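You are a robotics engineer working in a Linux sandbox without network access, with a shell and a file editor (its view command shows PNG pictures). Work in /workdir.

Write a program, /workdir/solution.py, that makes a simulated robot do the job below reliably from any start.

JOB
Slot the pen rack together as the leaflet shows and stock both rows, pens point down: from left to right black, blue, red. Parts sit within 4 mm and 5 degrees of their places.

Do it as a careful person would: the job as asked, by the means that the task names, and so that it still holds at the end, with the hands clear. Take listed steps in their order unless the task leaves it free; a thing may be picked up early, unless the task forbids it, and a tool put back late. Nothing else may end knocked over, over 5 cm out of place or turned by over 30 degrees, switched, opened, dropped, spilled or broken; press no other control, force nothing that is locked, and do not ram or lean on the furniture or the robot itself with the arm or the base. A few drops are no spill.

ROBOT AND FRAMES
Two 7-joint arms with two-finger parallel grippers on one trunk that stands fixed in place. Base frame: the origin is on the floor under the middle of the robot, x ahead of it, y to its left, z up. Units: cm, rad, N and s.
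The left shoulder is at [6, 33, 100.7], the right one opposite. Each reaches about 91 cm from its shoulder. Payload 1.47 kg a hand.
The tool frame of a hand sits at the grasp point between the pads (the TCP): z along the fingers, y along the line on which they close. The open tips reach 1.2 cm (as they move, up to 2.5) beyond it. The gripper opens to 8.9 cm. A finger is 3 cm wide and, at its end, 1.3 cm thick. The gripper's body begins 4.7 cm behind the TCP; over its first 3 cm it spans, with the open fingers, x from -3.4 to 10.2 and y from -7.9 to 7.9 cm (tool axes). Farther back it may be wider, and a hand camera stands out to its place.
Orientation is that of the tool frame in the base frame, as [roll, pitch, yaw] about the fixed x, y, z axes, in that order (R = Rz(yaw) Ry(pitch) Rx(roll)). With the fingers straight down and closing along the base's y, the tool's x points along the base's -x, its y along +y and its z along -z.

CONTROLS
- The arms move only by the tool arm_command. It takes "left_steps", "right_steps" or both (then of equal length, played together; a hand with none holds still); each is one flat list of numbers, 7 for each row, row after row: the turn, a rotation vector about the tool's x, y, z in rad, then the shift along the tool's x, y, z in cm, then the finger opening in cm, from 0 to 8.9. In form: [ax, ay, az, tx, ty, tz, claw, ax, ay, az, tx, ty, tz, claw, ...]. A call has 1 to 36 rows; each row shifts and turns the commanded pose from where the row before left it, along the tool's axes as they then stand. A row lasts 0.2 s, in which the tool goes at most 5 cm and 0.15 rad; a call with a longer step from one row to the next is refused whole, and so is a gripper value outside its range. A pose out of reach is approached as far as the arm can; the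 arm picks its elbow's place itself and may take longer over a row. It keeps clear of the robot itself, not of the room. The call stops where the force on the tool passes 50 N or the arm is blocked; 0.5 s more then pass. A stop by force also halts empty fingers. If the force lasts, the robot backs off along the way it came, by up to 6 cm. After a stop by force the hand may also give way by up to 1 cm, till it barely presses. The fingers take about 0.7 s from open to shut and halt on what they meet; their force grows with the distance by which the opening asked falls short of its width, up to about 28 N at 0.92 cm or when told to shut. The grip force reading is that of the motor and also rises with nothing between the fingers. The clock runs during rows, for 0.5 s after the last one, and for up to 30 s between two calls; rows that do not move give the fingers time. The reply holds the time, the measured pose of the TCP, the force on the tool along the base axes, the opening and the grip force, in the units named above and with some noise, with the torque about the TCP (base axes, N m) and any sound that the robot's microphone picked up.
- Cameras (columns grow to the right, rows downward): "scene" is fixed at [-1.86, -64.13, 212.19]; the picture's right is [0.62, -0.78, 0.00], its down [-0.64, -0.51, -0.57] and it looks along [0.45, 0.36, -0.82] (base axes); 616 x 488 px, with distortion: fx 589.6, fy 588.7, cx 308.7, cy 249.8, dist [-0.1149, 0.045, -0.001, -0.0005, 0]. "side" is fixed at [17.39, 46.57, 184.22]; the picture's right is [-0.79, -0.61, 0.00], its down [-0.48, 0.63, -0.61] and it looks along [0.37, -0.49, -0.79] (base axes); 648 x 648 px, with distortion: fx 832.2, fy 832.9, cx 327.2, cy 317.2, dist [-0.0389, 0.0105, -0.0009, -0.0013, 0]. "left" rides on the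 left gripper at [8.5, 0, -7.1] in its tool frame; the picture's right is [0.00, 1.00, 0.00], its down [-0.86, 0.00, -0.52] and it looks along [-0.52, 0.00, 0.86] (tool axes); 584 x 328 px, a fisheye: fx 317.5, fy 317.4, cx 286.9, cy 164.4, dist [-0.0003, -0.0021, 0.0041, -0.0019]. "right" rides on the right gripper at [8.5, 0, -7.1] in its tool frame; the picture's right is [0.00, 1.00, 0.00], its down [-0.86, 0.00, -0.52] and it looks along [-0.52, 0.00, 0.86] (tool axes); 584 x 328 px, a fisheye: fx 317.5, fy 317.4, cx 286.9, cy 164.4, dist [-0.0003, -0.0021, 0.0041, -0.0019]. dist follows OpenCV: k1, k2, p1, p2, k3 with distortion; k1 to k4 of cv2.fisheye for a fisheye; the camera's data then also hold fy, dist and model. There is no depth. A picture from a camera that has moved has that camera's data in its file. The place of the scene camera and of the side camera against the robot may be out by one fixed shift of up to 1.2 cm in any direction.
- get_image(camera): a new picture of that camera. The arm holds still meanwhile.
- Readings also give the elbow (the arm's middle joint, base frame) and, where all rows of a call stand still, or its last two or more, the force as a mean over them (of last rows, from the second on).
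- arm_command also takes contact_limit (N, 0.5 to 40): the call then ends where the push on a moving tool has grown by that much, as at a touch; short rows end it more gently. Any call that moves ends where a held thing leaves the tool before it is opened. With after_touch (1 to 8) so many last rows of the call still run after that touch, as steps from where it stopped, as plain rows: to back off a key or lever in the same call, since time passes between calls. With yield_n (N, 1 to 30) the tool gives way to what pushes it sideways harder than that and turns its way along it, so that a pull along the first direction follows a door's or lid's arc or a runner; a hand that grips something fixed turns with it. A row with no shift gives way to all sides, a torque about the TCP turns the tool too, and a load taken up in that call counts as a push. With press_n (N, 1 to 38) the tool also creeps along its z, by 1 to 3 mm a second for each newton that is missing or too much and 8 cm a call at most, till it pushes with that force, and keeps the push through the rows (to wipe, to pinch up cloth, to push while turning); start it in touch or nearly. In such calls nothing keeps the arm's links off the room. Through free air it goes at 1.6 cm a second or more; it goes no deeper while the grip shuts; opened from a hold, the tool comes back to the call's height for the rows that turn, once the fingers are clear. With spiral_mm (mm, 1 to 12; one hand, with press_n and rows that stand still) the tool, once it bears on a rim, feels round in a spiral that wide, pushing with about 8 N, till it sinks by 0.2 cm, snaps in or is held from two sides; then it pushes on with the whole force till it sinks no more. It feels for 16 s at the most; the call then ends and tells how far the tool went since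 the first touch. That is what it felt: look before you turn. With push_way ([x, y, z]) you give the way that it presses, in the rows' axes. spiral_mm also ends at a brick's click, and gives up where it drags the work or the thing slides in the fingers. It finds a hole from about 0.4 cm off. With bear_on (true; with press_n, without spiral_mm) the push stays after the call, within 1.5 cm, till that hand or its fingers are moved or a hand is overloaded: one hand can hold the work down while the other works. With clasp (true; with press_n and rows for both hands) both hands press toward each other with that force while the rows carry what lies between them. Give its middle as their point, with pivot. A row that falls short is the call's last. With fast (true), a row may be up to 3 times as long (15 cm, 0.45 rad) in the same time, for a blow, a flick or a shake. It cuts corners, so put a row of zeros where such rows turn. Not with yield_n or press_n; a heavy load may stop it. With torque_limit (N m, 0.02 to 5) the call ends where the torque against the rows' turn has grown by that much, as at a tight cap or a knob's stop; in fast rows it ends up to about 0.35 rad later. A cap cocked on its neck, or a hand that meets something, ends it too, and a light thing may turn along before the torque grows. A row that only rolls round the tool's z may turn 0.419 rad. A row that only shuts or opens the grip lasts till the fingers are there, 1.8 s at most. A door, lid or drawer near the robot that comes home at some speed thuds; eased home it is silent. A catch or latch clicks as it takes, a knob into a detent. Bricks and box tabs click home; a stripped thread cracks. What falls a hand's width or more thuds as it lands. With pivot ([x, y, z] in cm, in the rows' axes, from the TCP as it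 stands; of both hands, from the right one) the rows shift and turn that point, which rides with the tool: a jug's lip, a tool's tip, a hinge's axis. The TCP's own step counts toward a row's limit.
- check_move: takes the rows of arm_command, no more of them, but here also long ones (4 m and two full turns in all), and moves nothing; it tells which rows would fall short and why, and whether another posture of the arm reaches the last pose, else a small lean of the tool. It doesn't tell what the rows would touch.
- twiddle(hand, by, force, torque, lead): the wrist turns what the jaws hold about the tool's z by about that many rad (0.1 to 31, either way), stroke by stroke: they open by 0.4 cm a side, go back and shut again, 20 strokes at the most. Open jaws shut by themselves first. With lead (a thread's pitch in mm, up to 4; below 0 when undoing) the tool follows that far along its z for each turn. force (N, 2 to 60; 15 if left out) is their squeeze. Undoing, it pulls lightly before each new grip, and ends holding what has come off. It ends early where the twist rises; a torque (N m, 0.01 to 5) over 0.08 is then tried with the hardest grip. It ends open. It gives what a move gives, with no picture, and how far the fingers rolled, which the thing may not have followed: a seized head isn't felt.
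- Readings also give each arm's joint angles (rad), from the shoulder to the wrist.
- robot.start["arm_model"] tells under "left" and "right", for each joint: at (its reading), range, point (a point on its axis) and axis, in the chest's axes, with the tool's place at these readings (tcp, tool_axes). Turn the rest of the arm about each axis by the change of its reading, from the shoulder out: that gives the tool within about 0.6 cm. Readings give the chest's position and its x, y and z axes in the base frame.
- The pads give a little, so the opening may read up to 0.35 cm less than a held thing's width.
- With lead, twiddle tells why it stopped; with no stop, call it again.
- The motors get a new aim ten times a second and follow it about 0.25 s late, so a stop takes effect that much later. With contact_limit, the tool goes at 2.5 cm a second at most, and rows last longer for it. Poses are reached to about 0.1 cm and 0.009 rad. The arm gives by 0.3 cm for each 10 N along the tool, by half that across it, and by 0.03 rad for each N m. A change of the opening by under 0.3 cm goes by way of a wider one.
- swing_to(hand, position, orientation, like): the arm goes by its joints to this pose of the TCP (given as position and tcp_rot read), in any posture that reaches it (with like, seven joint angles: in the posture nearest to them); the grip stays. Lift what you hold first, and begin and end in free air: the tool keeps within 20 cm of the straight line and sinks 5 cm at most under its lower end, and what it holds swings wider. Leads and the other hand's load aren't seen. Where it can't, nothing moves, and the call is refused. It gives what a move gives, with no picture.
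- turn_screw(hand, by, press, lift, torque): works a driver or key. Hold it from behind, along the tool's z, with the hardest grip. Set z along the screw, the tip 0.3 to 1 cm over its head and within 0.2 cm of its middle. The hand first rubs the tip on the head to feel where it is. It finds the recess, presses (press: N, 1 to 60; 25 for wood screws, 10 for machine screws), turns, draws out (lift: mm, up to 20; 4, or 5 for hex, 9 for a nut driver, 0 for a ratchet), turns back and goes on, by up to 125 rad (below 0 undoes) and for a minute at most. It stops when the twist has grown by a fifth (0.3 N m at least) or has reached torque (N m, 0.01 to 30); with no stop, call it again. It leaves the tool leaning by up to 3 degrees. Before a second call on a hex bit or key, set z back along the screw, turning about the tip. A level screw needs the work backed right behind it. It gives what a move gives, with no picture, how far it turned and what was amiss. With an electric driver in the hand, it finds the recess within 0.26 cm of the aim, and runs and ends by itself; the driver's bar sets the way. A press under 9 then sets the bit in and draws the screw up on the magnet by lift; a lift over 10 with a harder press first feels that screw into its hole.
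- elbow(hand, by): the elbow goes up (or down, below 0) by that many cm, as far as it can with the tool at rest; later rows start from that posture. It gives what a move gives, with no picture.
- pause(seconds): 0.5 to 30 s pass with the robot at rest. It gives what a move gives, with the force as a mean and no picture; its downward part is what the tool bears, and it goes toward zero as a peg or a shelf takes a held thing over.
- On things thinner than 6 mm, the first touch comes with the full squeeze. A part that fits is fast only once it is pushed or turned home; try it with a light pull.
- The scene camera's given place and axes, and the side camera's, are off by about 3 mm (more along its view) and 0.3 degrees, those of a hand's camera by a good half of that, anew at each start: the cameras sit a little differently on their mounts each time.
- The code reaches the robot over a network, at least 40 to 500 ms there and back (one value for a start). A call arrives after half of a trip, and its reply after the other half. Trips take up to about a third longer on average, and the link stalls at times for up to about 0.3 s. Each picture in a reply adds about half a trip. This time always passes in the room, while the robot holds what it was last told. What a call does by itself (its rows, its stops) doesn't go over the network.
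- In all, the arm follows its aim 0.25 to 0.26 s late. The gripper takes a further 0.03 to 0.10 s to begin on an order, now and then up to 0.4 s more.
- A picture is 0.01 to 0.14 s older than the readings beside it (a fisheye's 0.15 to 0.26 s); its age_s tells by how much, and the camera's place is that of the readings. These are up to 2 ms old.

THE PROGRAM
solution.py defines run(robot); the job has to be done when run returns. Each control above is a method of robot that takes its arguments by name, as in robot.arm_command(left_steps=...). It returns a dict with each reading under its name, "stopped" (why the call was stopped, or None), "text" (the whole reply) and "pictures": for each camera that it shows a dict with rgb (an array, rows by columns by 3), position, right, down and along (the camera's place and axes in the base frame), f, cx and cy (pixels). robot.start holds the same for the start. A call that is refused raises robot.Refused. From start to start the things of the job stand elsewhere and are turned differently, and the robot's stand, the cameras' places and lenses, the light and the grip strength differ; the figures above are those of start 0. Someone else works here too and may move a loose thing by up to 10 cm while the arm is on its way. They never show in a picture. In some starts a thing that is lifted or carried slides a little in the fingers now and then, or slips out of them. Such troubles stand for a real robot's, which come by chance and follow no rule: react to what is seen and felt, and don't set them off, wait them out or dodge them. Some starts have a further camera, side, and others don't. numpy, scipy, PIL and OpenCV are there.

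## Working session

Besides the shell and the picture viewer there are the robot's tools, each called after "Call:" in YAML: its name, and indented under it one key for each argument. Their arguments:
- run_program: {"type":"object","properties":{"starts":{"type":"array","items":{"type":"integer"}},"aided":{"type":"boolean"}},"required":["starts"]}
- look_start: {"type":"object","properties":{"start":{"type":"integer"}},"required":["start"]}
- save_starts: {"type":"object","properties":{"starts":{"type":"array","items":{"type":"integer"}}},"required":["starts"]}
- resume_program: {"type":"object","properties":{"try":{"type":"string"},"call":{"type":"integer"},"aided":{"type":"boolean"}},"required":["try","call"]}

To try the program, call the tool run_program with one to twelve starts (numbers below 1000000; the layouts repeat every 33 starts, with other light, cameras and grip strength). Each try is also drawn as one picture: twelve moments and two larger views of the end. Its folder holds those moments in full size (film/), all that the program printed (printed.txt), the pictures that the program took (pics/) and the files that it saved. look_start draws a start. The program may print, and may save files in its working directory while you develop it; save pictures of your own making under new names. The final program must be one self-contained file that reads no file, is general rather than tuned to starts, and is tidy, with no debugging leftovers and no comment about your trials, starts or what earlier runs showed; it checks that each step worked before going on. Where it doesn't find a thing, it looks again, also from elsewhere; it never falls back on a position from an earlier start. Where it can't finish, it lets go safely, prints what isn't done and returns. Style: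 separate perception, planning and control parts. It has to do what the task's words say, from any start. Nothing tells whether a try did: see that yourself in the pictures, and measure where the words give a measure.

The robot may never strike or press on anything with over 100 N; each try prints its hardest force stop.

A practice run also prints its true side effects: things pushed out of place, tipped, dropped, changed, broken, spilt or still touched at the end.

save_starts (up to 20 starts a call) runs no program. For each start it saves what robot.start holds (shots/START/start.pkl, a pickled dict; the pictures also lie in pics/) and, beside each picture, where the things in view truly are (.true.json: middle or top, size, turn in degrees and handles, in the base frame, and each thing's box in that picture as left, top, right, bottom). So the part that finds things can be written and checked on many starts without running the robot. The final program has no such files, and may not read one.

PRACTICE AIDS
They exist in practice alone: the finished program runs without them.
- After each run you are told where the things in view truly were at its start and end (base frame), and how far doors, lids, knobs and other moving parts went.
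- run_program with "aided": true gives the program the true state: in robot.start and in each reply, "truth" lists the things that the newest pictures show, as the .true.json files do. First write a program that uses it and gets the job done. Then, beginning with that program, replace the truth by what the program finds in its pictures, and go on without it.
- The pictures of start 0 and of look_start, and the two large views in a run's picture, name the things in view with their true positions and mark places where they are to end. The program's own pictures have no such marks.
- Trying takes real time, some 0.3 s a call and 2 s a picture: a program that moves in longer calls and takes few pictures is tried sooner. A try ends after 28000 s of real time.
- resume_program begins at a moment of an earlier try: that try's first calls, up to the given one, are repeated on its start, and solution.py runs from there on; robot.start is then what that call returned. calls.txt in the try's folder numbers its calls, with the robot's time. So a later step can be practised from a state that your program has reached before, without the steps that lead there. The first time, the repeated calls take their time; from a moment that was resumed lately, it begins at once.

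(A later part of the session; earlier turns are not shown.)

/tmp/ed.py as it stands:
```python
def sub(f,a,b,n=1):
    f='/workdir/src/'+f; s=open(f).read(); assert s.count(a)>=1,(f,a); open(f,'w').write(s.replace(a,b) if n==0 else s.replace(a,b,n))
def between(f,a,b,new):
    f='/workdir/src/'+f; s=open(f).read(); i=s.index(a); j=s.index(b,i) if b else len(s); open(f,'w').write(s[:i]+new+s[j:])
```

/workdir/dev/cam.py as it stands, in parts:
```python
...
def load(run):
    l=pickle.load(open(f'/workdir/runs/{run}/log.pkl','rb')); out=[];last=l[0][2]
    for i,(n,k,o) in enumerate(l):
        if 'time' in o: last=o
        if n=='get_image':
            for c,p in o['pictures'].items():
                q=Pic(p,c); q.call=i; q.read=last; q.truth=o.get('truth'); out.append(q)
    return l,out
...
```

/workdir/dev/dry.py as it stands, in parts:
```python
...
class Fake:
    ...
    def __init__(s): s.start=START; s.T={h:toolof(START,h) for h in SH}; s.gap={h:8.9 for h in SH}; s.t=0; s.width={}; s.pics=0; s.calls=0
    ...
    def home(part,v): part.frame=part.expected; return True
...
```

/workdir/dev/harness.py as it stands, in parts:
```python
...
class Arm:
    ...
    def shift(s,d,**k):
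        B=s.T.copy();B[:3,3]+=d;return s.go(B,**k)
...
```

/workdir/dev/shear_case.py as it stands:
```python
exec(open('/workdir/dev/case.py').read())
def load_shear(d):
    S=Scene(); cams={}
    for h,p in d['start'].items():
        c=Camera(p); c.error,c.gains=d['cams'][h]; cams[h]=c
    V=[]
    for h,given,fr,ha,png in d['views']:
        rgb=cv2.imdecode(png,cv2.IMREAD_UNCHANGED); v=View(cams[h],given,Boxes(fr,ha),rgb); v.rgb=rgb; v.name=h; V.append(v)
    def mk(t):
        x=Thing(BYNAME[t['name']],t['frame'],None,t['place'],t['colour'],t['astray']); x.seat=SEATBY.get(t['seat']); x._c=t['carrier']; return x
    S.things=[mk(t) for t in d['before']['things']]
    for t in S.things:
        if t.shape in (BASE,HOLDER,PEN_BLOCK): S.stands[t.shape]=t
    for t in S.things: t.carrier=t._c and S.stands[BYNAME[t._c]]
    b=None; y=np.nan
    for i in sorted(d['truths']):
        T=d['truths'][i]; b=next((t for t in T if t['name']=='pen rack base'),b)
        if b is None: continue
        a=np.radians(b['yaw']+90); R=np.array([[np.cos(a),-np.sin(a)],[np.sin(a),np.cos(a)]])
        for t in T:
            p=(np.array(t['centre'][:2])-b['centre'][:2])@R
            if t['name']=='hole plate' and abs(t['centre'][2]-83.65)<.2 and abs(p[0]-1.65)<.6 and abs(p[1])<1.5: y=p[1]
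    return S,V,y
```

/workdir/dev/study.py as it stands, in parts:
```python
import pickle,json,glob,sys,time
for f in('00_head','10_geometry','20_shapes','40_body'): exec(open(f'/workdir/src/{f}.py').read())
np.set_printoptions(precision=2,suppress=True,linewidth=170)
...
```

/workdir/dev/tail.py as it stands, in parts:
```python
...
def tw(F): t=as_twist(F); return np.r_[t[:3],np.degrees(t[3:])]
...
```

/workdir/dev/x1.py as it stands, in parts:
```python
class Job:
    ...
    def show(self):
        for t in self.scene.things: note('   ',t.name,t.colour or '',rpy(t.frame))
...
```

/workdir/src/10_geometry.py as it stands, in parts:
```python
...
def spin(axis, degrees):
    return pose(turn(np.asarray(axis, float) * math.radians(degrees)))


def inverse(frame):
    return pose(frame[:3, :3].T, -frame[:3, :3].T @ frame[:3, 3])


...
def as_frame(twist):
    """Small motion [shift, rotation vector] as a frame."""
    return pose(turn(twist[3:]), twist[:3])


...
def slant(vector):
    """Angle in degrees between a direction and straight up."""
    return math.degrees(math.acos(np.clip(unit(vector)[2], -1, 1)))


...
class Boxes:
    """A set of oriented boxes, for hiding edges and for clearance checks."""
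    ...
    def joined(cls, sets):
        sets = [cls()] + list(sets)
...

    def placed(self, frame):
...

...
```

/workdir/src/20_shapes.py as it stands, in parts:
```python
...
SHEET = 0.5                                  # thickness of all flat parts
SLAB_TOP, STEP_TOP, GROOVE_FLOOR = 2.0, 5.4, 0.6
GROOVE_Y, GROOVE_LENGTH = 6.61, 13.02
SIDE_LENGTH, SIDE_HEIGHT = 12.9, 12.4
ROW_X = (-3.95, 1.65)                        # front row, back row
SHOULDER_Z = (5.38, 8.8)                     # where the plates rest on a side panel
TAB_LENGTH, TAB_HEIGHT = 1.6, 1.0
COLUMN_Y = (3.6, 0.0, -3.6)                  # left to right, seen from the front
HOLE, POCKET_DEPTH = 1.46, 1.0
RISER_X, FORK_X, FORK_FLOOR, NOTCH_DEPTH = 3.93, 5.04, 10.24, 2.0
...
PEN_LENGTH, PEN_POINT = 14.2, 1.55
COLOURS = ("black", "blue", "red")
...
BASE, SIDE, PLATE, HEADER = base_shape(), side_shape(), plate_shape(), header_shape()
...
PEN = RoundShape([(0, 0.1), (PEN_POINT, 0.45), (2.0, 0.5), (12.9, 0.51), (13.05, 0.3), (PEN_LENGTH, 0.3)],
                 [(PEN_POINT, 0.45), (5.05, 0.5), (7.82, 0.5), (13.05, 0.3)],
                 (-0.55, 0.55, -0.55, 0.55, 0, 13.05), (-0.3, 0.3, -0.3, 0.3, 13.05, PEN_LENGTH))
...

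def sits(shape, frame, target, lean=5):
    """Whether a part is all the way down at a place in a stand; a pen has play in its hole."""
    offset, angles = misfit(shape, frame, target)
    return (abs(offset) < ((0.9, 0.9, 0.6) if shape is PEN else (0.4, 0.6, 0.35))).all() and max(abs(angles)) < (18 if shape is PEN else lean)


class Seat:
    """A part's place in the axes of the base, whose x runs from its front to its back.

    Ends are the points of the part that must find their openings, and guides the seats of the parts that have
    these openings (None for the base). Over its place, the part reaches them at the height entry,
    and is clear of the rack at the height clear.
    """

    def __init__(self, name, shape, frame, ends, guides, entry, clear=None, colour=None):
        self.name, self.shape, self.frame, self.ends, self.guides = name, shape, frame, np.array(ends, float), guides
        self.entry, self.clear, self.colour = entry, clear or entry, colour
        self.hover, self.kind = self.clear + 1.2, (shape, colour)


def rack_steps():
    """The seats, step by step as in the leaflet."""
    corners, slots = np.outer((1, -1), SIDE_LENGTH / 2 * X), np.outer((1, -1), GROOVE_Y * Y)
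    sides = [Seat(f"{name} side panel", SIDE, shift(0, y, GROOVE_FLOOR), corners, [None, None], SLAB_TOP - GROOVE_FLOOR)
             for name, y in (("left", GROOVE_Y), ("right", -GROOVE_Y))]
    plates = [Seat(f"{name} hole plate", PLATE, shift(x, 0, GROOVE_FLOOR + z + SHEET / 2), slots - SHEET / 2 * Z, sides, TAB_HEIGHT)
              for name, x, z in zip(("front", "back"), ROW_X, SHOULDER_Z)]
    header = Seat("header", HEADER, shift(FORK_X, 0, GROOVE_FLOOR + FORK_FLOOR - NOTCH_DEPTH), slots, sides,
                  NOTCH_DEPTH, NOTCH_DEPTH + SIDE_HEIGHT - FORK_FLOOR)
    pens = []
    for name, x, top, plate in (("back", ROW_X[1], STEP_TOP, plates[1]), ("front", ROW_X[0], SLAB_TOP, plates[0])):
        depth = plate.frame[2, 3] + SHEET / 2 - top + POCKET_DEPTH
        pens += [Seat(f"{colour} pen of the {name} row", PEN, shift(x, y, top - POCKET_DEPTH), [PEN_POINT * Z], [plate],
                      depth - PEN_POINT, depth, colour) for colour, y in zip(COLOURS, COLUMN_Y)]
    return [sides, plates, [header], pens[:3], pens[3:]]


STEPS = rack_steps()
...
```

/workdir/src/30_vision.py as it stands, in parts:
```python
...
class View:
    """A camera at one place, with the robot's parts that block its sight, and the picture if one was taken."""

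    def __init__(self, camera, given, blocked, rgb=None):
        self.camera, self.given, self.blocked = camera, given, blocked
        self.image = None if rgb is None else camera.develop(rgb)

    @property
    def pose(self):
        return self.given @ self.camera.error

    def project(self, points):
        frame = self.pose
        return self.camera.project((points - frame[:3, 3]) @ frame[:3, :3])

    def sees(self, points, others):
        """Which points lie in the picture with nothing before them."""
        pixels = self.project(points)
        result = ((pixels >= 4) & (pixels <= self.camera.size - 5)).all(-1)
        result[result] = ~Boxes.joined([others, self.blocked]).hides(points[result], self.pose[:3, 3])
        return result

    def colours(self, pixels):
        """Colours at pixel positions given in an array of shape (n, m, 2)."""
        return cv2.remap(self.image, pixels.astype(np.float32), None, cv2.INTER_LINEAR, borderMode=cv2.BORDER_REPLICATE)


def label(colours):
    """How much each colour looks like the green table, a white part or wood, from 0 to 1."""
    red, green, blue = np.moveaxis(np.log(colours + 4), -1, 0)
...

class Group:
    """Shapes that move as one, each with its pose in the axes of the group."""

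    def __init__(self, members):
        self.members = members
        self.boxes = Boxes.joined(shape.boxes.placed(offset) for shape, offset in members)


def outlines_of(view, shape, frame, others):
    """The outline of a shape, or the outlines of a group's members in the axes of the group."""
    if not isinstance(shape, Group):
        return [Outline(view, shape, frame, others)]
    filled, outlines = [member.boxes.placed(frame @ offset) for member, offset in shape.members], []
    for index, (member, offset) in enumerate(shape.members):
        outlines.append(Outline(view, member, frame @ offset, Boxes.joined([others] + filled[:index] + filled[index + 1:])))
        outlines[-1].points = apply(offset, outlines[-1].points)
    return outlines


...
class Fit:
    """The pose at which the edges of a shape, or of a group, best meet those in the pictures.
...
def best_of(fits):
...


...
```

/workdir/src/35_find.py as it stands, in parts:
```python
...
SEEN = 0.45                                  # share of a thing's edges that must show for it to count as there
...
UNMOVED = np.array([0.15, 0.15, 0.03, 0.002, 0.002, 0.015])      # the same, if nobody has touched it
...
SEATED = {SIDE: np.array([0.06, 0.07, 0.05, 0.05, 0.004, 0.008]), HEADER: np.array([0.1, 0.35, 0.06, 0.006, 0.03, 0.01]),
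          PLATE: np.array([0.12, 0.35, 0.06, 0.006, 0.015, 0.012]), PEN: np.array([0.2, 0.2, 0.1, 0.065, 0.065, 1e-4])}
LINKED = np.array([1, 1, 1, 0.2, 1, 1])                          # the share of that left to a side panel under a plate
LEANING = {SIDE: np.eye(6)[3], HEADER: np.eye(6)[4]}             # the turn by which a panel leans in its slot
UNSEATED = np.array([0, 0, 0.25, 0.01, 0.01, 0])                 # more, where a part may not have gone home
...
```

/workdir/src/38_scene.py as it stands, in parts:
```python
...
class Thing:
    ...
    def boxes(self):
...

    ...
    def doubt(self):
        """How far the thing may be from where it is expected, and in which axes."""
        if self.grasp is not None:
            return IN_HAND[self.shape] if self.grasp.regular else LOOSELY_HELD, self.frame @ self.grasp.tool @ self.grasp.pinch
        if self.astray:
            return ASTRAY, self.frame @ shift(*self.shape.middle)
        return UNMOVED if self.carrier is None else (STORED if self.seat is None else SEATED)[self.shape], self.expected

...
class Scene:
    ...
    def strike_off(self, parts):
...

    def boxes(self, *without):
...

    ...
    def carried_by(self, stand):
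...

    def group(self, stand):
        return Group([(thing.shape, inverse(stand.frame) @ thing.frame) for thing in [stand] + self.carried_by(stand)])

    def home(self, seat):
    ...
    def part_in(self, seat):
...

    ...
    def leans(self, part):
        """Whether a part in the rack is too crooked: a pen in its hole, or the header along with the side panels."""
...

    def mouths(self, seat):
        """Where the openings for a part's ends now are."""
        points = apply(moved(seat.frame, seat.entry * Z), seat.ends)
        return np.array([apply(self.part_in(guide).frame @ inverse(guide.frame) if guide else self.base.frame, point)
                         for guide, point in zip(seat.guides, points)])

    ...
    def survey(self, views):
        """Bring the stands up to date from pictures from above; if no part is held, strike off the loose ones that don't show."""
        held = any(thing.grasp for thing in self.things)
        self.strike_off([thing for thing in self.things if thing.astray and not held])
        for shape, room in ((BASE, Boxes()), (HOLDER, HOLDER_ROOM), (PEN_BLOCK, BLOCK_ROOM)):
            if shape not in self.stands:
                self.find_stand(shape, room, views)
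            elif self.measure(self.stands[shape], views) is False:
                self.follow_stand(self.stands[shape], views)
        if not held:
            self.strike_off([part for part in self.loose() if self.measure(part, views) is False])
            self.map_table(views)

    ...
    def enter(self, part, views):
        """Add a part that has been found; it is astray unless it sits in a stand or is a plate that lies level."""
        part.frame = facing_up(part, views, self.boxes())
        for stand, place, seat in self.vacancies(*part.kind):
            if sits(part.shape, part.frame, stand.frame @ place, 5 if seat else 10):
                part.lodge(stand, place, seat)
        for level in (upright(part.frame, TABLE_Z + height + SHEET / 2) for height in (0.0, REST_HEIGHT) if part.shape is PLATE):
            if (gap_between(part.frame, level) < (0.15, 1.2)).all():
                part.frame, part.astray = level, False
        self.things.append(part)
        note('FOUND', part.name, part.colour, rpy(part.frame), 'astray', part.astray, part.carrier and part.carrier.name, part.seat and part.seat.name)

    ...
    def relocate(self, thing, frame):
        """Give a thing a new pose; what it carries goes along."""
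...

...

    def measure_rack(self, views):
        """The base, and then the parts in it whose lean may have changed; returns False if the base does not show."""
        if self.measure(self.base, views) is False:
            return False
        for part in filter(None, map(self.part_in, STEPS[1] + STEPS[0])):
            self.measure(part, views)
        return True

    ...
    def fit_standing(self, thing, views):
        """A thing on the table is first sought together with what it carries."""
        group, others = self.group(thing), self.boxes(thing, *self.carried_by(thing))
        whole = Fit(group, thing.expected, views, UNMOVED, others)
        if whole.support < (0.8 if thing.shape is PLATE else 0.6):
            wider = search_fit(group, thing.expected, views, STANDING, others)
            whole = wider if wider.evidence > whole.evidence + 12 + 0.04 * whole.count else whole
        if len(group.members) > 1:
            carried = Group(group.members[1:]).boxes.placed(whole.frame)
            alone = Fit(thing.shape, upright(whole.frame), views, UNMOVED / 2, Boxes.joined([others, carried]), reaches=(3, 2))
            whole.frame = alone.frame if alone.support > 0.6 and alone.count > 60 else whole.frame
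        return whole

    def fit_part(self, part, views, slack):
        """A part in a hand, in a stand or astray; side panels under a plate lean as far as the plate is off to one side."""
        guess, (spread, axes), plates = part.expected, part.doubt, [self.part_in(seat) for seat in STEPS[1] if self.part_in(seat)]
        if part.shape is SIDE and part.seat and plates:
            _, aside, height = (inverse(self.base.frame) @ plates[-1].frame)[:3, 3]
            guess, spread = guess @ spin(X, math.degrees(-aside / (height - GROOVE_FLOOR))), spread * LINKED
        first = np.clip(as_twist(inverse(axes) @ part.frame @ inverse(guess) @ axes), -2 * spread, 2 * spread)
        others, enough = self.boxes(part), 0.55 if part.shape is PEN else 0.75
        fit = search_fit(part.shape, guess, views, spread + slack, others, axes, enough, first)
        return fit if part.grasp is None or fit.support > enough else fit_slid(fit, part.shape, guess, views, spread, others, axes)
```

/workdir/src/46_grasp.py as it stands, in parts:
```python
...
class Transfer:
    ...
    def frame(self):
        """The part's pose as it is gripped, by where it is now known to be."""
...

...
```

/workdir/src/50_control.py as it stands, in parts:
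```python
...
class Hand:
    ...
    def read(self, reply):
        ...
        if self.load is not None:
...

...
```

```bash
cd /workdir && cat /tmp/ed.py && cat > /tmp/e1.py <<'E'
exec(open('/tmp/ed.py').read())
# --- seats sway
sub('20_shapes','''    and is clear of the rack at the height clear.
    """
''','''    and is clear of the rack at the height clear. The sway is how the part moves as the side panels lean to the left.
    """
''')
sub('20_shapes','''    def __init__(self, name, shape, frame, ends, guides, entry, clear=None, colour=None):
        self.name, self.shape, self.frame, self.ends, self.guides = name, shape, frame, np.array(ends, float), guides
        self.entry, self.clear, self.colour = entry, clear or entry, colour
''','''    def __init__(self, name, shape, frame, sway, ends, guides, entry, clear=None, colour=None):
        self.name, self.shape, self.frame, self.sway, self.ends = name, shape, frame, sway, np.array(ends, float)
        self.guides, self.entry, self.clear, self.colour = guides, entry, clear or entry, colour
''')
between('20_shapes','    corners, slots = np.outer((1, -1), SIDE_LENGTH','    return [sides, plates, [header]','''    corners, slots = np.outer((1, -1), SIDE_LENGTH / 2 * X), np.outer((1, -1), GROOVE_Y * Y)
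    sides = [Seat(f"{name} side panel", SIDE, shift(0, y, GROOVE_FLOOR), TIP, corners, [None, None], SLAB_TOP - GROOVE_FLOOR)
             for name, y in (("left", GROOVE_Y), ("right", -GROOVE_Y))]
    plates = [Seat(f"{name} hole plate", PLATE, shift(x, 0, GROOVE_FLOOR + z + SHEET / 2), (z + SHEET / 2) * ASIDE,
                   slots - SHEET / 2 * Z, sides, TAB_HEIGHT) for name, x, z in zip(("front", "back"), ROW_X, SHOULDER_Z)]
    header = Seat("header", HEADER, shift(FORK_X, 0, GROOVE_FLOOR + FORK_FLOOR - NOTCH_DEPTH), FORK_FLOOR * ASIDE, slots, sides,
                  NOTCH_DEPTH, NOTCH_DEPTH + SIDE_HEIGHT - FORK_FLOOR)
    pens = []
    for name, x, top, plate in (("back", ROW_X[1], STEP_TOP, plates[1]), ("front", ROW_X[0], SLAB_TOP, plates[0])):
        depth = plate.frame[2, 3] + SHEET / 2 - top + POCKET_DEPTH
        pens += [Seat(f"{colour} pen of the {name} row", PEN, shift(x, y, top - POCKET_DEPTH), plate.sway[1] / depth * TIP,
                      [PEN_POINT * Z], [plate], depth - PEN_POINT, depth, colour) for colour, y in zip(COLOURS, COLUMN_Y)]
''')
sub('20_shapes','''class Seat:''','''ASIDE, TIP = np.eye(6)[1], -np.eye(6)[3]      # small motions to the left: a shift, and a turn about the foot


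class Seat:''')
sub('20_shapes','''def sits(shape, frame, target, lean=5):
    """Whether a part is all the way down at a place in a stand; a pen has play in its hole."""''','''def sits(shape, frame, target, lean=6):
    """Whether a part is all the way down at a place in a stand; the rack may lean, and a pen has play in its hole."""''')
sub('20_shapes','(0.4, 0.6, 0.35)','(0.4, 0.8, 0.35)')
sub('38_scene','stand.frame @ place, 5 if seat else 10)','stand.frame @ place, 6 if seat else 10)')
sub('35_find','''LINKED = np.array''','''TIPPED = 0.062                                                   # how far the side panels can lean in their grooves
LINKED = np.array''')
# --- scene
between('38_scene','    @property\n    def shear(self):','    def mouths(self, seat):','''    @property
    def top_plate(self):
        return next(filter(None, map(self.part_in, reversed(STEPS[1]))), None)

    def shear_at(self, frame):
        """How far the side panels lean to the left, in rad, under the top plate at a pose."""
        return (inverse(self.base.frame) @ frame)[1, 3] / self.top_plate.seat.sway[1]

    @property
    def shear(self):
        return 0.0 if self.top_plate is None else self.shear_at(self.top_plate.frame)

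    @property
    def crooked(self):
        """Whether the rack leans so far that its header is out of place."""
        return self.part_in(STEPS[2][0]) is not None and abs(self.shear) * FORK_FLOOR > 0.33

    def swayed(self, part, shear):
        """The pose that a part should have in the rack as that leans."""
        return self.home(part.seat) @ as_frame(shear * part.seat.sway) @ inverse(part.seat.frame) @ part.place

''')
sub('38_scene','''    def measure_rack(self, views):
        """The base, and then the parts in it whose lean may have changed; returns False if the base does not show."""
''','''    def follow_shear(self, views):
        """If the top plate has jumped to one side while the base has stayed, the side panels have tipped with all that they carry."""
        plate, base = self.top_plate, self.base
        if plate is None:
            return
        fit = best_of(Fit(PLATE, plate.expected, views, SEATED[PLATE], self.boxes(plate), start=shear * plate.seat.sway)
                      for shear in (0.0, TIPPED, -TIPPED))
        shear, jump = self.shear_at(fit.frame), (inverse(base.frame) @ (fit.frame - plate.frame))[1, 3]
        if fit.support > SEEN and abs(jump) > 0.22:
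            stayed, slid = (Fit(BASE, base.frame @ shift(0, far), views, UNMOVED / 2, self.boxes(base), reaches=(2,)) for far in (0, jump))
            note('JUMP', round(jump, 2), round(shear, 3), stayed.hits, stayed.count, slid.hits, slid.count)
            for part in self.carried_by(base) if stayed.evidence > slid.evidence else ():
                part.frame = self.swayed(part, shear)

    def measure_rack(self, views):
        """The base, and then the parts in it whose lean may have changed; returns False if the base does not show."""
        self.follow_shear(views)
''')
between('38_scene','''        """A part in a hand, in a stand or astray; side panels''','        first = np.clip(','''        """A part in a hand, in a stand or astray."""
        guess, (spread, axes) = part.expected, part.doubt
        if part.seat is not None and self.top_plate not in (None, part):
            guess, spread = self.swayed(part, self.shear), spread * (LINKED if part.shape is SIDE else 1)
''')
sub('38_scene','''        self.strike_off([thing for thing in self.things if thing.astray and not held])
''','''        self.strike_off([thing for thing in self.things if thing.astray and not held])
        self.follow_shear(views)
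''')
E
python3 /tmp/e1.py
cat > /tmp/t2.py <<'E'
exec(open('/workdir/dev/shear_case.py').read())
def note(*a):
    if a[0]=='JUMP': print('   ',*a)
D=[d for d in pickle.load(open(f'/tmp/sh/027_start65.pkl','rb')) if d['call']>440]
S0=load_shear(D[1])[0]
for d in D[:int(sys.argv[1])]:
    S,V,y=load_shear(d)
    for p in S.carried_by(S.base): p.frame=p.expected
    t=time.time(); ok=S.measure_rack(V); t=time.time()-t
    pens=[]
    for p in S.carried_by(S.base):
        if p.shape is PEN:
            f=S.fit_part(p,V,UNSEATED); pens.append(f'{slant(f.frame[:3,2]):.0f}:{f.support:.2f}/{f.count}')
            if f.support>SEEN: p.frame=f.frame
    print(d['call'],len(V),f'true {y:+.2f} now {S.shear*9.05:+.2f}',ok,f'{t:.1f}s',*pens)
E
OMP_NUM_THREADS=1 timeout 400 python3 /tmp/t2.py 24
```

```text
def sub(f,a,b,n=1):
    f='/workdir/src/'+f; s=open(f).read(); assert s.count(a)>=1,(f,a); open(f,'w').write(s.replace(a,b) if n==0 else s.replace(a,b,n))
def between(f,a,b,new):
    f='/workdir/src/'+f; s=open(f).read(); i=s.index(a); j=s.index(b,i) if b else len(s); open(f,'w').write(s[:i]+new+s[j:])
442 2 true +0.00 now -0.35 True 0.4s 4:0.82/86 2:0.82/99 4:0.53/101 1:0.76/92
449 2 true +0.50 now +0.00 False 2.8s 8:0.64/79 1:0.58/127 8:0.76/95 6:0.60/89 9:0.50/95
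468 2 true +0.60 now +0.00 False 2.8s 5:0.24/71 2:0.47/25 7:0.46/101 5:0.38/93 5:0.35/136
472 2 true +0.60 now +0.00 False 2.8s 2:0.31/70 4:0.67/82 7:0.35/69 3:0.59/56 5:0.48/86
476 2 true +0.60 now +0.00 False 2.8s 2:0.36/79 3:0.71/88 3:0.41/139 5:0.59/115 2:0.26/142
490 2 true +0.60 now +0.00 False 3.2s 3:0.31/75 5:0.59/80 7:0.38/69 5:0.21/71 5:0.37/108
494 2 true +0.60 now +0.00 False 2.9s 3:0.37/86 4:0.54/60 8:0.47/106 5:0.37/57 5:0.31/122
498 2 true +0.60 now +5.02 True 3.7s 5:0.37/77 4:0.49/54 7:0.41/118 4:0.12/45 3:0.36/126
501 2 true +0.60 now +4.97 True 3.5s 5:0.29/81 1:0.32/17 7:0.35/79 5:0.32/57 3:0.37/129
507 2 true +0.60 now +0.00 False 2.7s 8:0.43/48 5:0.39/13 5:0.36/68 1:0.32/67 7:0.35/78
514 2 true +0.60 now +4.29 True 3.2s 3:0.24/53 1:0.65/86 5:0.39/18 6:0.33/71 6:0.33/65 7:0.39/90
532 4 true +0.60 now +0.00 False 7.5s 7:0.19/201 6:0.67/264 4:0.69/249 5:0.32/301 7:0.57/254 8:0.17/226
549 4 true +0.60 now +0.00 False 6.4s 6:0.35/270 6:0.69/290 4:0.57/276 8:0.50/233 3:0.25/269 6:0.16/133
565 4 true +0.60 now +0.00 False 6.4s 8:0.42/110 6:0.69/257 3:0.67/221 8:0.27/224 5:0.57/169 6:0.22/274
610 4 true +0.60 now -0.00 False 6.6s 5:0.28/223 6:0.71/276 3:0.60/273 4:0.37/281 4:0.36/302 7:0.24/299
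628 4 true +0.60 now +0.00 False 5.9s 6:0.22/159 6:0.64/239 4:0.74/249 6:0.21/209 5:0.35/171 2:0.20/240
654 4 true +0.60 now +0.00 False 6.7s 9:0.34/149 7:0.64/165 4:0.69/237 9:0.38/243 3:0.34/129
701 4 true +0.60 now +0.00 False 6.1s 4:0.28/306 6:0.64/267 4:0.65/290 6:0.33/298 3:0.36/280 6:0.22/301
718 4 true +0.60 now +0.00 False 6.2s 4:0.21/268 6:0.68/201 4:0.52/255 4:0.20/267 7:0.54/257 9:0.27/251
735 4 true +0.60 now +0.00 False 5.1s 6:0.72/215 3:0.74/178 4:0.22/238 3:0.27/142 5:0.26/240
764 4 true +0.60 now +0.00 False 4.9s 5:0.64/144 4:0.66/128 5:0.40/180 5:0.54/159
793 4 true +0.60 now +0.00 False 6.9s 6:0.71/287 4:0.76/300 2:0.28/244 5:0.42/252 4:0.24/294 4:0.27/257
811 4 true +0.60 now +0.00 False 7.8s 6:0.67/261 4:0.69/247 3:0.30/295 3:0.47/263 5:0.21/277 7:0.19/155
827 4 true +0.60 now -0.00 False 7.2s 6:0.71/282 3:0.62/261 8:0.60/196 4:0.25/248 2:0.19/266Traceback (most recent call last):
  File "/tmp/e1.py", line 3, in <module>
    sub('20_shapes','''    and is clear of the rack at the height clear.
    ~~~^^^^^^^^^^^^^^^^^^^^^^^^^^^^^^^^^^^^^^^^^^^^^^^^^^^^^^^^^^^^^^^^^
        """
        ^^^
    ''','''    and is clear of the rack at the height clear. The sway is how the part moves as the side panels lean to the left.
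    ^^^^^^^^^^^^^^^^^^^^^^^^^^^^^^^^^^^^^^^^^^^^^^^^^^^^^^^^^^^^^^^^^^^^^^^^^^^^^^^^^^^^^^^^^^^^^^^^^^^^^^^^^^^^^^^^^^^^^^^^^^^^
        """
        ^^^
    ''')
    ^^^^
  File "<string>", line 2, in sub
FileNotFoundError: [Errno 2] No such file or directory: '/workdir/src/20_shapes'
```

```bash
cd /workdir && sed -i "s#f='/workdir/src/'+f;#f='/workdir/src/'+f.replace('.py','')+'.py';#" /tmp/ed.py && python3 /tmp/e1.py && OMP_NUM_THREADS=1 timeout 400 python3 /tmp/t2.py 24
```

```text
442 2 true +0.00 now -0.04 True 0.6s 4:0.85/86 2:0.82/99 4:0.50/100 1:0.76/92
    JUMP 0.56 0.061 133 186 100 220
449 2 true +0.50 now +0.54 True 3.6s 8:0.79/89 1:0.57/134 8:0.78/107 7:0.69/103 12:0.64/95
    JUMP 0.57 0.063 116 175 112 207
468 2 true +0.60 now +0.60 True 3.1s 10:0.69/66 7:0.51/66 8:0.64/108 8:0.22/13 13:0.68/121
    JUMP 0.52 0.058 84 135 62 169
472 2 true +0.60 now +0.57 True 3.0s 9:0.69/66 4:0.64/81 8:0.66/63 9:0.43/16 13:0.54/101
    JUMP 0.56 0.061 128 181 123 222
476 2 true +0.60 now +0.56 True 3.1s 10:0.67/86 3:0.66/90 8:0.60/142 6:0.59/119 13:0.71/138
    JUMP 0.49 0.054 95 132 73 168
490 2 true +0.60 now +0.58 True 3.2s 9:0.62/64 5:0.64/84 7:0.67/64 9:0.45/59 13:0.57/121
    JUMP 0.49 0.054 73 108 62 141
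494 2 true +0.60 now +0.49 False 3.0s 9:0.72/76 6:0.57/58 9:0.63/117 5:0.40/57 13:0.65/132
    JUMP 0.49 0.054 104 152 86 185
498 2 true +0.60 now +0.60 True 3.6s 9:0.77/89 11:0.55/55 8:0.64/118 10:0.39/13 13:0.71/131
    JUMP 0.58 0.064 107 151 90 183
501 2 true +0.60 now +0.59 True 0.7s 10:0.70/66 7:0.53/40 7:0.64/84 9:0.39/13 13:0.69/116
    JUMP 0.59 0.065 110 157 105 194
507 2 true +0.60 now +0.57 True 3.0s 11:0.64/71 4:0.28/13 8:0.67/68 8:0.43/82 13:0.69/104
    JUMP 0.55 0.061 115 165 103 200
514 2 true +0.60 now +0.57 True 3.4s 11:0.73/69 4:0.59/133 4:0.54/21 8:0.62/68 9:0.17/13 13:0.73/112
    JUMP 0.58 0.064 246 348 157 417
532 4 true +0.60 now +0.58 True 6.6s 10:0.57/230 6:0.71/264 4:0.67/250 9:0.74/295 9:0.75/256 14:0.74/229
    JUMP 0.61 0.067 152 226 82 227
549 4 true +0.60 now +0.61 True 6.9s 10:0.75/276 6:0.67/290 4:0.65/267 8:0.58/189 8:0.69/280 13:0.60/229
    JUMP 0.58 0.064 191 269 145 333
565 4 true +0.60 now +0.58 False 5.9s 10:0.71/189 6:0.63/265 3:0.70/219 9:0.69/271 7:0.65/168 14:0.70/251
    JUMP 0.58 0.064 258 319 160 362
610 4 true +0.60 now +0.59 True 7.0s 10:0.63/221 6:0.72/275 4:0.68/256 9:0.78/273 9:0.68/260 13:0.67/317
    JUMP 0.57 0.063 104 152 104 183
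628 4 true +0.60 now +0.57 False 6.0s 10:0.69/221 6:0.59/233 4:0.70/249 8:0.57/194 5:0.37/162 13:0.59/289
    JUMP 0.59 0.065 149 208 97 274
654 4 true +0.60 now +0.57 True 6.5s 10:0.58/189 7:0.71/162 4:0.70/240 9:0.71/247 7:0.48/127
    JUMP 0.6 0.067 295 385 171 378
701 4 true +0.60 now +0.58 True 7.3s 10:0.73/292 6:0.65/256 3:0.31/252 8:0.65/301 9:0.61/284 14:0.71/305
    JUMP 0.56 0.062 132 200 84 226
718 4 true +0.60 now +0.56 False 5.9s 9:0.42/290 6:0.57/200 4:0.54/255 7:0.36/237 8:0.66/256 14:0.64/249
    JUMP 0.61 0.067 88 128 63 164
735 4 true +0.60 now +0.57 True 5.3s 5:0.65/214 3:0.62/175 9:0.76/236 6:0.38/145 13:0.69/291
    JUMP 0.55 0.061 72 88 41 132
764 4 true +0.60 now +0.61 True 5.5s 5:0.56/147 4:0.66/139 5:0.37/151 5:0.55/131
    JUMP 0.63 0.069 224 305 178 356
793 4 true +0.60 now +0.58 True 7.3s 6:0.66/275 2:0.48/282 9:0.76/251 7:0.56/241 13:0.76/291 10:0.72/265
    JUMP 0.57 0.063 196 255 139 288
811 4 true +0.60 now +0.57 False 9.1s 6:0.67/256 3:0.33/257 8:0.57/284 8:0.57/251 14:0.67/286 10:0.61/258
    JUMP 0.57 0.063 144 198 114 254
827 4 true +0.60 now +0.53 True 8.5s 6:0.69/284 4:0.67/262 8:0.61/194 13:0.65/289 10:0.40/205
```

```bash
cd /workdir && cat > /tmp/e2.py <<'E'
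exec(open('/tmp/ed.py').read())
between('30_vision','class Group:','def outlines_of','''class Group:
    """Shapes that move as one, each with its pose in the axes of the group, and boxes that ride along and only hide them."""

    def __init__(self, members, riders):
        self.members, self.riders = members, riders


''')
sub('30_vision','''    filled, outlines = [member.boxes.placed(frame @ offset) for member, offset in shape.members], []
''','''    filled, outlines = [member.boxes.placed(frame @ offset) for member, offset in shape.members] + [shape.riders.placed(frame)], []
''')
sub('38_scene','''        return Group([(thing.shape, inverse(stand.frame) @ thing.frame) for thing in [stand] + self.carried_by(stand)])
''','''        """A stand with what it carries; pens in the rack have too much play to tell where that is."""
        back, things = inverse(stand.frame), [stand] + self.carried_by(stand)
        riders = [thing for thing in things if thing.seat and thing.shape is PEN]
        return Group([(thing.shape, back @ thing.frame) for thing in things if thing not in riders],
                     Boxes.joined(rider.boxes for rider in riders).placed(back))
''')
sub('38_scene','''            carried = Group(group.members[1:]).boxes.placed(whole.frame)
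''','''            carried = Boxes.joined(part.boxes for part in self.carried_by(thing)).placed(whole.frame @ inverse(thing.frame))
''')
E
python3 /tmp/e2.py; grep -n "Group(" src/*.py
cat > /tmp/t3.py <<'E'
exec(open('/workdir/dev/shear_case.py').read())
J=[]
def note(*a):
    if a[0]=='JUMP': J.append(a[1:])
    if a[0]=='measure' and a[1]=='base': J.append(a[7])
for run,calls in (('027_start65',(0,441)),('027_start70',(0,560))):
  D=[d for d in pickle.load(open(f'/tmp/sh/{run}.pkl','rb')) if calls[0]<d['call']<calls[1]][::3]
  for d in D:
    out=[]
    for dy in (0,.5,-.4):
        S,V,y=load_shear(d); b0=S.base.frame.copy(); S.relocate(S.base,S.base.frame@shift(0,dy)); J.clear()
        t=time.time(); ok=S.measure_rack(V); t=time.time()-t
        out.append(f'[{ok} base {(inverse(b0)@S.base.frame)[1,3]:+.2f} shear {S.shear*9.05:+.2f} {t:.1f}s {[np.round(j,2).tolist() for j in J]}]')
    print(d['call'],len(V),*out,flush=True)
E
(OMP_NUM_THREADS=1 timeout 300 python3 /tmp/t2.py 24 | grep -v JUMP > /tmp/o2.txt) & OMP_NUM_THREADS=1 timeout 300 python3 /tmp/t3.py; wait; cat /tmp/o2.txt
```

```text
src/38_scene.py:116:        return Group([(thing.shape, back @ thing.frame) for thing in things if thing not in riders],
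231 2 [True base +0.00 shear -0.00 0.6s [0.74]] [True base +0.00 shear -0.00 0.6s [[-0.53, -0.06, 125.0, 268.0, 216.0, 270.0], 0.68]] [True base +0.00 shear -0.00 0.8s [[0.37, 0.04, 130.0, 270.0, 235.0, 317.0], 0.75]]
261 2 [True base -0.00 shear -0.02 0.4s [0.83]] [True base -0.00 shear -0.02 0.4s [[-0.55, -0.06, 91.0, 120.0, 122.0, 142.0], 0.82]] [True base -0.00 shear -0.02 0.4s [[0.35, 0.04, 91.0, 136.0, 107.0, 124.0], 0.83]]
289 2 [True base +0.04 shear -0.07 0.7s [0.82]] [True base +0.04 shear -0.08 0.7s [[-0.56, -0.06, 80.0, 150.0, 97.0, 118.0], 0.82]] [True base +0.04 shear -0.07 0.5s [[0.34, 0.04, 83.0, 151.0, 114.0, 154.0], 0.82]]
305 2 [True base +0.02 shear -0.11 0.5s [0.8]] [True base +0.02 shear -0.11 0.7s [[-0.49, -0.06, 86.0, 152.0, 97.0, 123.0], 0.8]] [True base +0.02 shear -0.11 0.7s [[0.4, 0.04, 80.0, 151.0, 111.0, 158.0], 0.8]]
334 2 [True base -0.01 shear +0.02 0.5s [0.83]] [True base -0.00 shear +0.02 0.5s [[-0.51, -0.05, 41.0, 72.0, 71.0, 94.0], 0.83]] [True base -0.01 shear +0.03 0.6s [[0.4, 0.05, 53.0, 71.0, 59.0, 73.0], 0.84]]
366 2 [True base +0.02 shear +0.07 0.6s [0.83]] [True base +0.02 shear +0.07 0.7s [[-0.52, -0.05, 69.0, 126.0, 137.0, 161.0], 0.83]] [True base +0.01 shear +0.07 0.7s [[0.39, 0.05, 65.0, 126.0, 105.0, 121.0], 0.83]]
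398 2 [True base -0.01 shear +0.04 0.5s [0.78]] [True base -0.01 shear +0.04 2.6s [[-0.54, -0.05, 59.0, 107.0, 70.0, 107.0], 0.78]] [True base -0.01 shear +0.05 0.7s [[0.35, 0.05, 47.0, 106.0, 80.0, 137.0], 0.77]]
414 2 [True base +0.01 shear +0.01 0.6s [0.81]] [True base +0.01 shear +0.01 2.2s [[-0.49, -0.05, 65.0, 119.0, 71.0, 101.0], 0.82]] [True base +0.01 shear +0.02 0.6s [[0.41, 0.05, 49.0, 121.0, 82.0, 140.0], 0.81]]
286 2 [True base +0.01 shear -0.07 0.6s [0.75]] [True base +0.01 shear -0.07 0.8s [[-0.52, -0.06, 95.0, 206.0, 160.0, 211.0], 0.75]] [True base +0.01 shear -0.07 0.6s [[0.38, 0.04, 75.0, 202.0, 135.0, 189.0], 0.75]]
316 2 [True base +0.00 shear +0.08 0.6s [0.86]] [True base +0.00 shear +0.08 0.6s [[-0.38, -0.05, 65.0, 115.0, 91.0, 113.0], 0.86]] [True base +0.00 shear +0.08 0.6s [[0.52, 0.05, 58.0, 100.0, 64.0, 91.0], 0.85]]
328 2 [True base -0.02 shear -0.05 0.7s [0.84]] [True base -0.01 shear -0.05 0.6s [[-0.58, -0.06, 62.0, 108.0, 94.0, 123.0], 0.82]] [True base -0.02 shear -0.05 0.7s [[0.32, 0.04, 55.0, 99.0, 78.0, 98.0], 0.85]]
356 2 [True base +0.02 shear -0.05 0.7s [0.83]] [True base +0.02 shear -0.05 0.7s [[-0.43, -0.06, 84.0, 113.0, 100.0, 116.0], 0.83]] [True base +0.02 shear -0.05 0.7s [[0.47, 0.04, 76.0, 116.0, 106.0, 141.0], 0.83]]
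388 2 [True base -0.13 shear +0.06 0.6s [0.79]] [True base -0.13 shear +0.06 0.6s [[-0.54, -0.06, 48.0, 83.0, 85.0, 102.0], 0.79]] [True base -0.13 shear +0.06 0.7s [[0.36, 0.04, 54.0, 74.0, 59.0, 69.0], 0.79]]
404 2 [True base +0.01 shear +0.01 0.7s [0.78]] [True base +0.01 shear +0.01 0.8s [[-0.45, -0.05, 40.0, 70.0, 86.0, 101.0], 0.79]] [True base +0.01 shear +0.01 0.8s [[0.46, 0.05, 26.0, 62.0, 56.0, 61.0], 0.78]]
432 2 [True base -0.01 shear +0.01 0.7s [0.79]] [True base -0.01 shear +0.01 0.7s [[-0.49, -0.06, 32.0, 103.0, 100.0, 121.0], 0.79]] [True base -0.00 shear +0.01 0.5s [[0.42, 0.04, 25.0, 102.0, 62.0, 78.0], 0.79]]
462 2 [True base -0.01 shear +0.01 0.5s [0.64]] [True base -0.01 shear +0.01 2.3s [[-0.48, -0.06, 41.0, 95.0, 56.0, 79.0], 0.64]] [False base -0.40 shear -0.03 2.7s [[0.41, 0.04, 40.0, 94.0, 61.0, 99.0], 0.41]]
494 2 [True base +0.03 shear -0.04 0.6s [0.74]] [True base +0.03 shear -0.05 0.6s [[-0.52, -0.06, 85.0, 116.0, 91.0, 117.0], 0.74]] [True base +0.03 shear -0.04 0.8s [[0.41, 0.04, 74.0, 117.0, 100.0, 159.0], 0.73]]
510 2 [True base -0.02 shear -0.05 0.7s [0.67]] [True base -0.02 shear -0.05 3.2s [[-0.55, -0.06, 98.0, 139.0, 95.0, 115.0], 0.67]] [True base -0.02 shear -0.05 0.5s [[0.34, 0.03, 84.0, 142.0, 109.0, 167.0], 0.67]]
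538 2 [True base -0.01 shear -0.04 0.6s [0.75]] [True base -0.01 shear -0.03 0.9s [[-0.49, -0.06, 106.0, 192.0, 170.0, 214.0], 0.75]] [True base -0.01 shear -0.03 0.8s [[0.43, 0.04, 106.0, 206.0, 160.0, 215.0], 0.75]]
442 2 true +0.00 now -0.04 True 0.6s 4:0.79/86 2:0.80/98 5:0.56/97 1:0.76/92
449 2 true +0.50 now +0.54 True 0.6s 8:0.78/89 1:0.57/133 8:0.78/107 6:0.64/100 13:0.72/93
468 2 true +0.60 now +0.59 True 0.7s 9:0.70/66 8:0.53/71 8:0.62/107 9:0.28/13 13:0.71/122
472 2 true +0.60 now +0.57 True 0.8s 9:0.73/66 4:0.64/81 8:0.68/63 9:0.38/16 13:0.53/102
476 2 true +0.60 now +0.57 True 0.7s 10:0.68/86 3:0.67/90 8:0.61/142 6:0.57/121 13:0.73/137
490 2 true +0.60 now +0.58 True 0.7s 10:0.57/62 5:0.66/84 7:0.68/64 9:0.42/59 13:0.60/121
494 2 true +0.60 now +0.60 True 0.9s 9:0.61/80 7:0.60/60 8:0.72/111 9:0.48/58 13:0.63/131
498 2 true +0.60 now +0.60 True 0.7s 9:0.65/98 10:0.56/50 7:0.61/102 10:0.33/13 13:0.71/131
501 2 true +0.60 now +0.59 True 0.9s 9:0.79/81 5:0.50/13 7:0.58/83 9:0.44/13 13:0.69/116
507 2 true +0.60 now +0.57 True 0.6s 11:0.64/71 5:0.33/13 8:0.69/70 9:0.45/37 13:0.74/109
514 2 true +0.60 now +0.57 True 0.6s 11:0.72/69 2:0.58/101 4:0.33/13 8:0.60/68 9:0.22/13 13:0.72/112
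532 4 true +0.60 now +0.59 True 1.4s 10:0.57/230 6:0.70/264 4:0.69/250 9:0.74/295 9:0.74/256 14:0.74/228
549 4 true +0.60 now +0.62 True 1.1s 10:0.74/275 6:0.68/290 4:0.65/267 8:0.59/187 8:0.69/280 13:0.61/229
565 4 true +0.60 now +0.56 True 1.5s 10:0.73/192 6:0.68/257 3:0.66/222 8:0.62/268 7:0.64/167 14:0.71/252
610 4 true +0.60 now +0.59 True 1.4s 10:0.68/221 6:0.73/275 4:0.68/256 9:0.78/273 9:0.68/260 13:0.67/317
628 4 true +0.60 now +0.54 True 1.4s 10:0.68/225 6:0.60/233 4:0.71/250 8:0.54/198 5:0.34/161 13:0.59/289
654 4 true +0.60 now +0.57 True 1.3s 10:0.49/188 7:0.69/164 4:0.71/240 9:0.72/247 7:0.47/130
701 4 true +0.60 now +0.58 True 1.3s 10:0.73/292 6:0.65/256 3:0.32/251 8:0.55/301 9:0.62/284 14:0.71/305
718 4 true +0.60 now +0.59 True 1.1s 9:0.41/288 5:0.56/201 4:0.54/256 7:0.37/238 7:0.55/262 14:0.64/249
735 4 true +0.60 now +0.57 True 1.0s 5:0.63/214 3:0.71/182 9:0.77/235 7:0.37/151 13:0.69/291
764 4 true +0.60 now +0.61 True 1.2s 5:0.55/147 4:0.67/139 5:0.38/151 8:0.80/158
793 4 true +0.60 now +0.58 True 1.5s 6:0.68/274 2:0.46/281 9:0.74/253 9:0.75/245 13:0.77/291 10:0.72/266
811 4 true +0.60 now +0.59 True 1.3s 6:0.66/255 3:0.32/237 9:0.51/280 8:0.62/256 14:0.67/286 10:0.58/259
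827 4 true +0.60 now +0.53 True 1.5s 6:0.70/284 4:0.67/262 8:0.60/194 13:0.65/289 10:0.37/204
```

```bash
cd /workdir && cat > /tmp/e3.py <<'E'
exec(open('/tmp/ed.py').read())
sub('38_scene','''        """If the top plate has jumped to one side while the base has stayed, the side panels have tipped with all that they carry."""''',
'''        """If the top plate has jumped to one side, either the base has slid or the side panels have tipped with all that they carry."""''')
sub('38_scene','''            for part in self.carried_by(base) if stayed.evidence > slid.evidence else ():
                part.frame = self.swayed(part, shear)
''','''            if slid.evidence > stayed.evidence:
                return self.relocate(base, slid.frame)
            for part in self.carried_by(base):
                part.frame = self.swayed(part, shear)
''')
E
python3 /tmp/e3.py
cat > /tmp/t4.py <<'E'
exec(open('/workdir/dev/shear_case.py').read())
D=[d for d in pickle.load(open(f'/tmp/sh/027_start65.pkl','rb')) if d['call'] in (628,701,718,735,764,811,827)]
for d in D:
    S,V,y=load_shear(d)
    for p in S.carried_by(S.base): p.frame=p.expected
    ok=S.measure_rack(V)
    for p in S.carried_by(S.base):
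        if p.shape is PEN:
            f=S.fit_part(p,V,UNSEATED)
            if f.support<.5:
                g=S.swayed(p,S.shear); print(d['call'],p.seat.name,f'{f.support:.2f}',tw(inverse(g)@f.frame))
                R=[]
                for a in np.arange(-.15,.16,.05):
                  for b in np.arange(-.15,.16,.05):
                    q=Fit(PEN,g,V,SEATED[PEN]+UNSEATED,S.boxes(p),p.expected,reaches=(9,5,3,2),start=np.array([-3*b,3*a,0,a,b,0]))
                    R.append((round(q.support,2),round(a,2),round(b,2),tw(inverse(g)@q.frame)))
                R.sort(key=lambda r:-r[0]); print('    ',sum(r[0]>.5 for r in R),[ (r[1].item(),r[2].item()) for r in R if r[0]>.5],R[0][0],R[0][3])
            if f.support>SEEN: p.frame=f.frame
E
OMP_NUM_THREADS=1 timeout 300 python3 /tmp/t4.py
```

```text
628 red pen of the front row 0.34 [-0.68  0.11 -0.09 -1.14  1.93  0.12]
     3 [(-0.05, -0.15), (-0.05, -0.1), (-0.1, -0.1)] 0.68 [ 0.44 -0.17 -0.03 -2.98 -5.85 -0.36]
701 blue pen of the front row 0.32 [0.31 0.41 0.09 7.11 0.37 0.02]
     6 [(0.15, 0.05), (0.15, 0.1), (0.1, 0.05), (0.1, 0.1), (0.05, 0.05), (0.05, 0.1)] 0.67 [-0.12  0.36 -0.01  6.41  3.43  0.23]
718 red pen of the back row 0.41 [-0.27 -0.03  0.06 -1.86  4.68  0.5 ]
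     5 [(0.0, 0.05), (-0.05, 0.1), (-0.1, 0.05), (-0.05, 0.05), (-0.1, 0.1)] 0.75 [-0.25 -0.06  0.05 -2.72  4.22  0.45]
718 blue pen of the back row 0.37 [ 0.2   0.09 -0.28 -1.29  0.16  0.02]
     3 [(-0.05, 0.05), (0.0, 0.05), (-0.1, 0.05)] 0.65 [-0.17  0.01  0.04 -2.1   2.92  0.31]
735 red pen of the front row 0.37 [-0.37  0.03  0.53 -3.4   2.05  0.13]
     3 [(-0.05, -0.1), (-0.05, -0.05), (-0.1, -0.1)] 0.73 [ 0.33 -0.25 -0.03 -3.23 -5.47 -0.35]
764 blue pen of the back row 0.38 [ 0.24 -0.44 -0.62  1.63 -0.68 -0.08]
     3 [(-0.05, 0.1), (0.0, 0.05), (-0.05, 0.05)] 0.57 [-0.12  0.03  0.02 -2.23  3.04  0.34]
811 blue pen of the front row 0.32 [0.25 0.23 0.26 1.18 0.02 0.  ]
     6 [(0.05, 0.0), (0.1, 0.1), (0.15, 0.05), (0.15, 0.1), (0.1, 0.05), (0.05, 0.1)] 0.69 [0.01 0.29 0.02 6.11 2.53 0.17]
827 red pen of the back row 0.37 [-0.21 -0.16  0.04 -3.09  4.62  0.45]
     2 [(-0.05, 0.05), (-0.05, 0.1)] 0.57 [-0.17 -0.19  0.06 -3.92  3.82  0.37]
```

```bash
cd /workdir && cat > /tmp/e4.py <<'E'
exec(open('/tmp/ed.py').read())
sub('38_scene','''        return UNMOVED if self.carrier is None else''','''        if self.seat is not None and self.shape is PEN:      # it leans into a corner of its hole
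            return SEATED[PEN], self.expected @ shift(0, 0, 3.0) @ spin(Z, 45)
        return UNMOVED if self.carrier is None else''')
sub('35_find','PEN: np.array([0.2, 0.2, 0.1, 0.065, 0.065, 1e-4])}','PEN: np.array([0.2, 0.2, 0.1, 0.09, 0.09, 1e-4])}')
E
python3 /tmp/e4.py; OMP_NUM_THREADS=1 timeout 300 python3 /tmp/t2.py 24 | grep -v JUMP
```

```text
442 2 true +0.00 now -0.04 True 0.6s 4:0.75/86 2:0.81/98 5:0.73/103 1:0.76/92
449 2 true +0.50 now +0.54 True 0.6s 8:0.79/89 1:0.58/135 8:0.79/107 8:0.68/104 13:0.80/93
468 2 true +0.60 now +0.59 True 0.8s 9:0.72/69 5:0.50/71 9:0.65/108 10:0.46/52 9:0.53/130
472 2 true +0.60 now +0.57 True 0.7s 9:0.70/66 5:0.61/82 8:0.65/63 7:0.55/15 11:0.52/103
476 2 true +0.60 now +0.57 True 0.6s 10:0.81/88 3:0.68/89 8:0.60/142 6:0.56/119 14:0.73/138
490 2 true +0.60 now +0.58 True 0.9s 10:0.58/59 5:0.64/82 7:0.64/65 7:0.54/88 11:0.51/125
494 2 true +0.60 now +0.60 True 0.8s 9:0.55/87 7:0.62/55 8:0.76/111 9:0.47/89 11:0.56/134
498 2 true +0.60 now +0.60 True 0.7s 10:0.80/81 9:0.53/44 7:0.58/103 10:0.57/51 9:0.50/138
501 2 true +0.60 now +0.59 True 0.7s 9:0.80/82 6:0.50/13 7:0.59/81 10:0.41/56 13:0.62/119
507 2 true +0.60 now +0.57 True 0.8s 10:0.71/70 6:0.45/17 9:0.69/69 9:0.42/76 13:0.68/104
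514 2 true +0.60 now +0.57 True 0.7s 10:0.81/72 2:0.58/99 6:0.83/55 9:0.62/68 9:0.68/51 13:0.70/112
532 4 true +0.60 now +0.59 True 1.3s 10:0.54/230 6:0.69/264 4:0.69/250 9:0.74/295 9:0.75/256 14:0.74/228
549 4 true +0.60 now +0.62 True 1.3s 9:0.75/275 6:0.67/290 4:0.65/267 8:0.57/187 8:0.69/280 13:0.59/229
565 4 true +0.60 now +0.56 True 1.3s 10:0.72/191 6:0.68/257 3:0.68/226 9:0.72/269 8:0.65/167 11:0.49/260
610 4 true +0.60 now +0.59 True 1.5s 10:0.66/220 6:0.73/275 4:0.68/256 9:0.78/273 9:0.68/260 13:0.66/317
628 4 true +0.60 now +0.54 True 1.6s 10:0.67/222 6:0.60/233 4:0.74/249 9:0.72/208 9:0.70/159 7:0.28/227
654 4 true +0.60 now +0.57 True 1.7s 10:0.60/191 7:0.69/164 4:0.70/241 9:0.71/247 8:0.59/104
701 4 true +0.60 now +0.58 True 1.5s 10:0.73/291 6:0.66/255 4:0.66/259 8:0.64/322 9:0.61/284 14:0.73/298
718 4 true +0.60 now +0.59 True 1.2s 10:0.72/274 5:0.55/201 4:0.52/256 9:0.62/219 9:0.66/255 14:0.64/240
735 4 true +0.60 now +0.57 True 1.3s 5:0.64/214 4:0.77/163 9:0.76/236 9:0.72/147 14:0.66/292
764 4 true +0.60 now +0.61 True 1.5s 5:0.56/149 5:0.67/139 9:0.53/161 8:0.80/158
793 4 true +0.60 now +0.58 True 1.4s 6:0.68/274 4:0.76/283 9:0.73/253 7:0.58/246 13:0.76/291 10:0.71/265
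811 4 true +0.60 now +0.59 True 1.4s 6:0.67/255 4:0.68/232 9:0.74/291 9:0.63/271 14:0.69/282 10:0.62/252
827 4 true +0.60 now +0.53 True 1.5s 6:0.70/284 4:0.67/262 9:0.68/199 14:0.59/292 11:0.53/200
```

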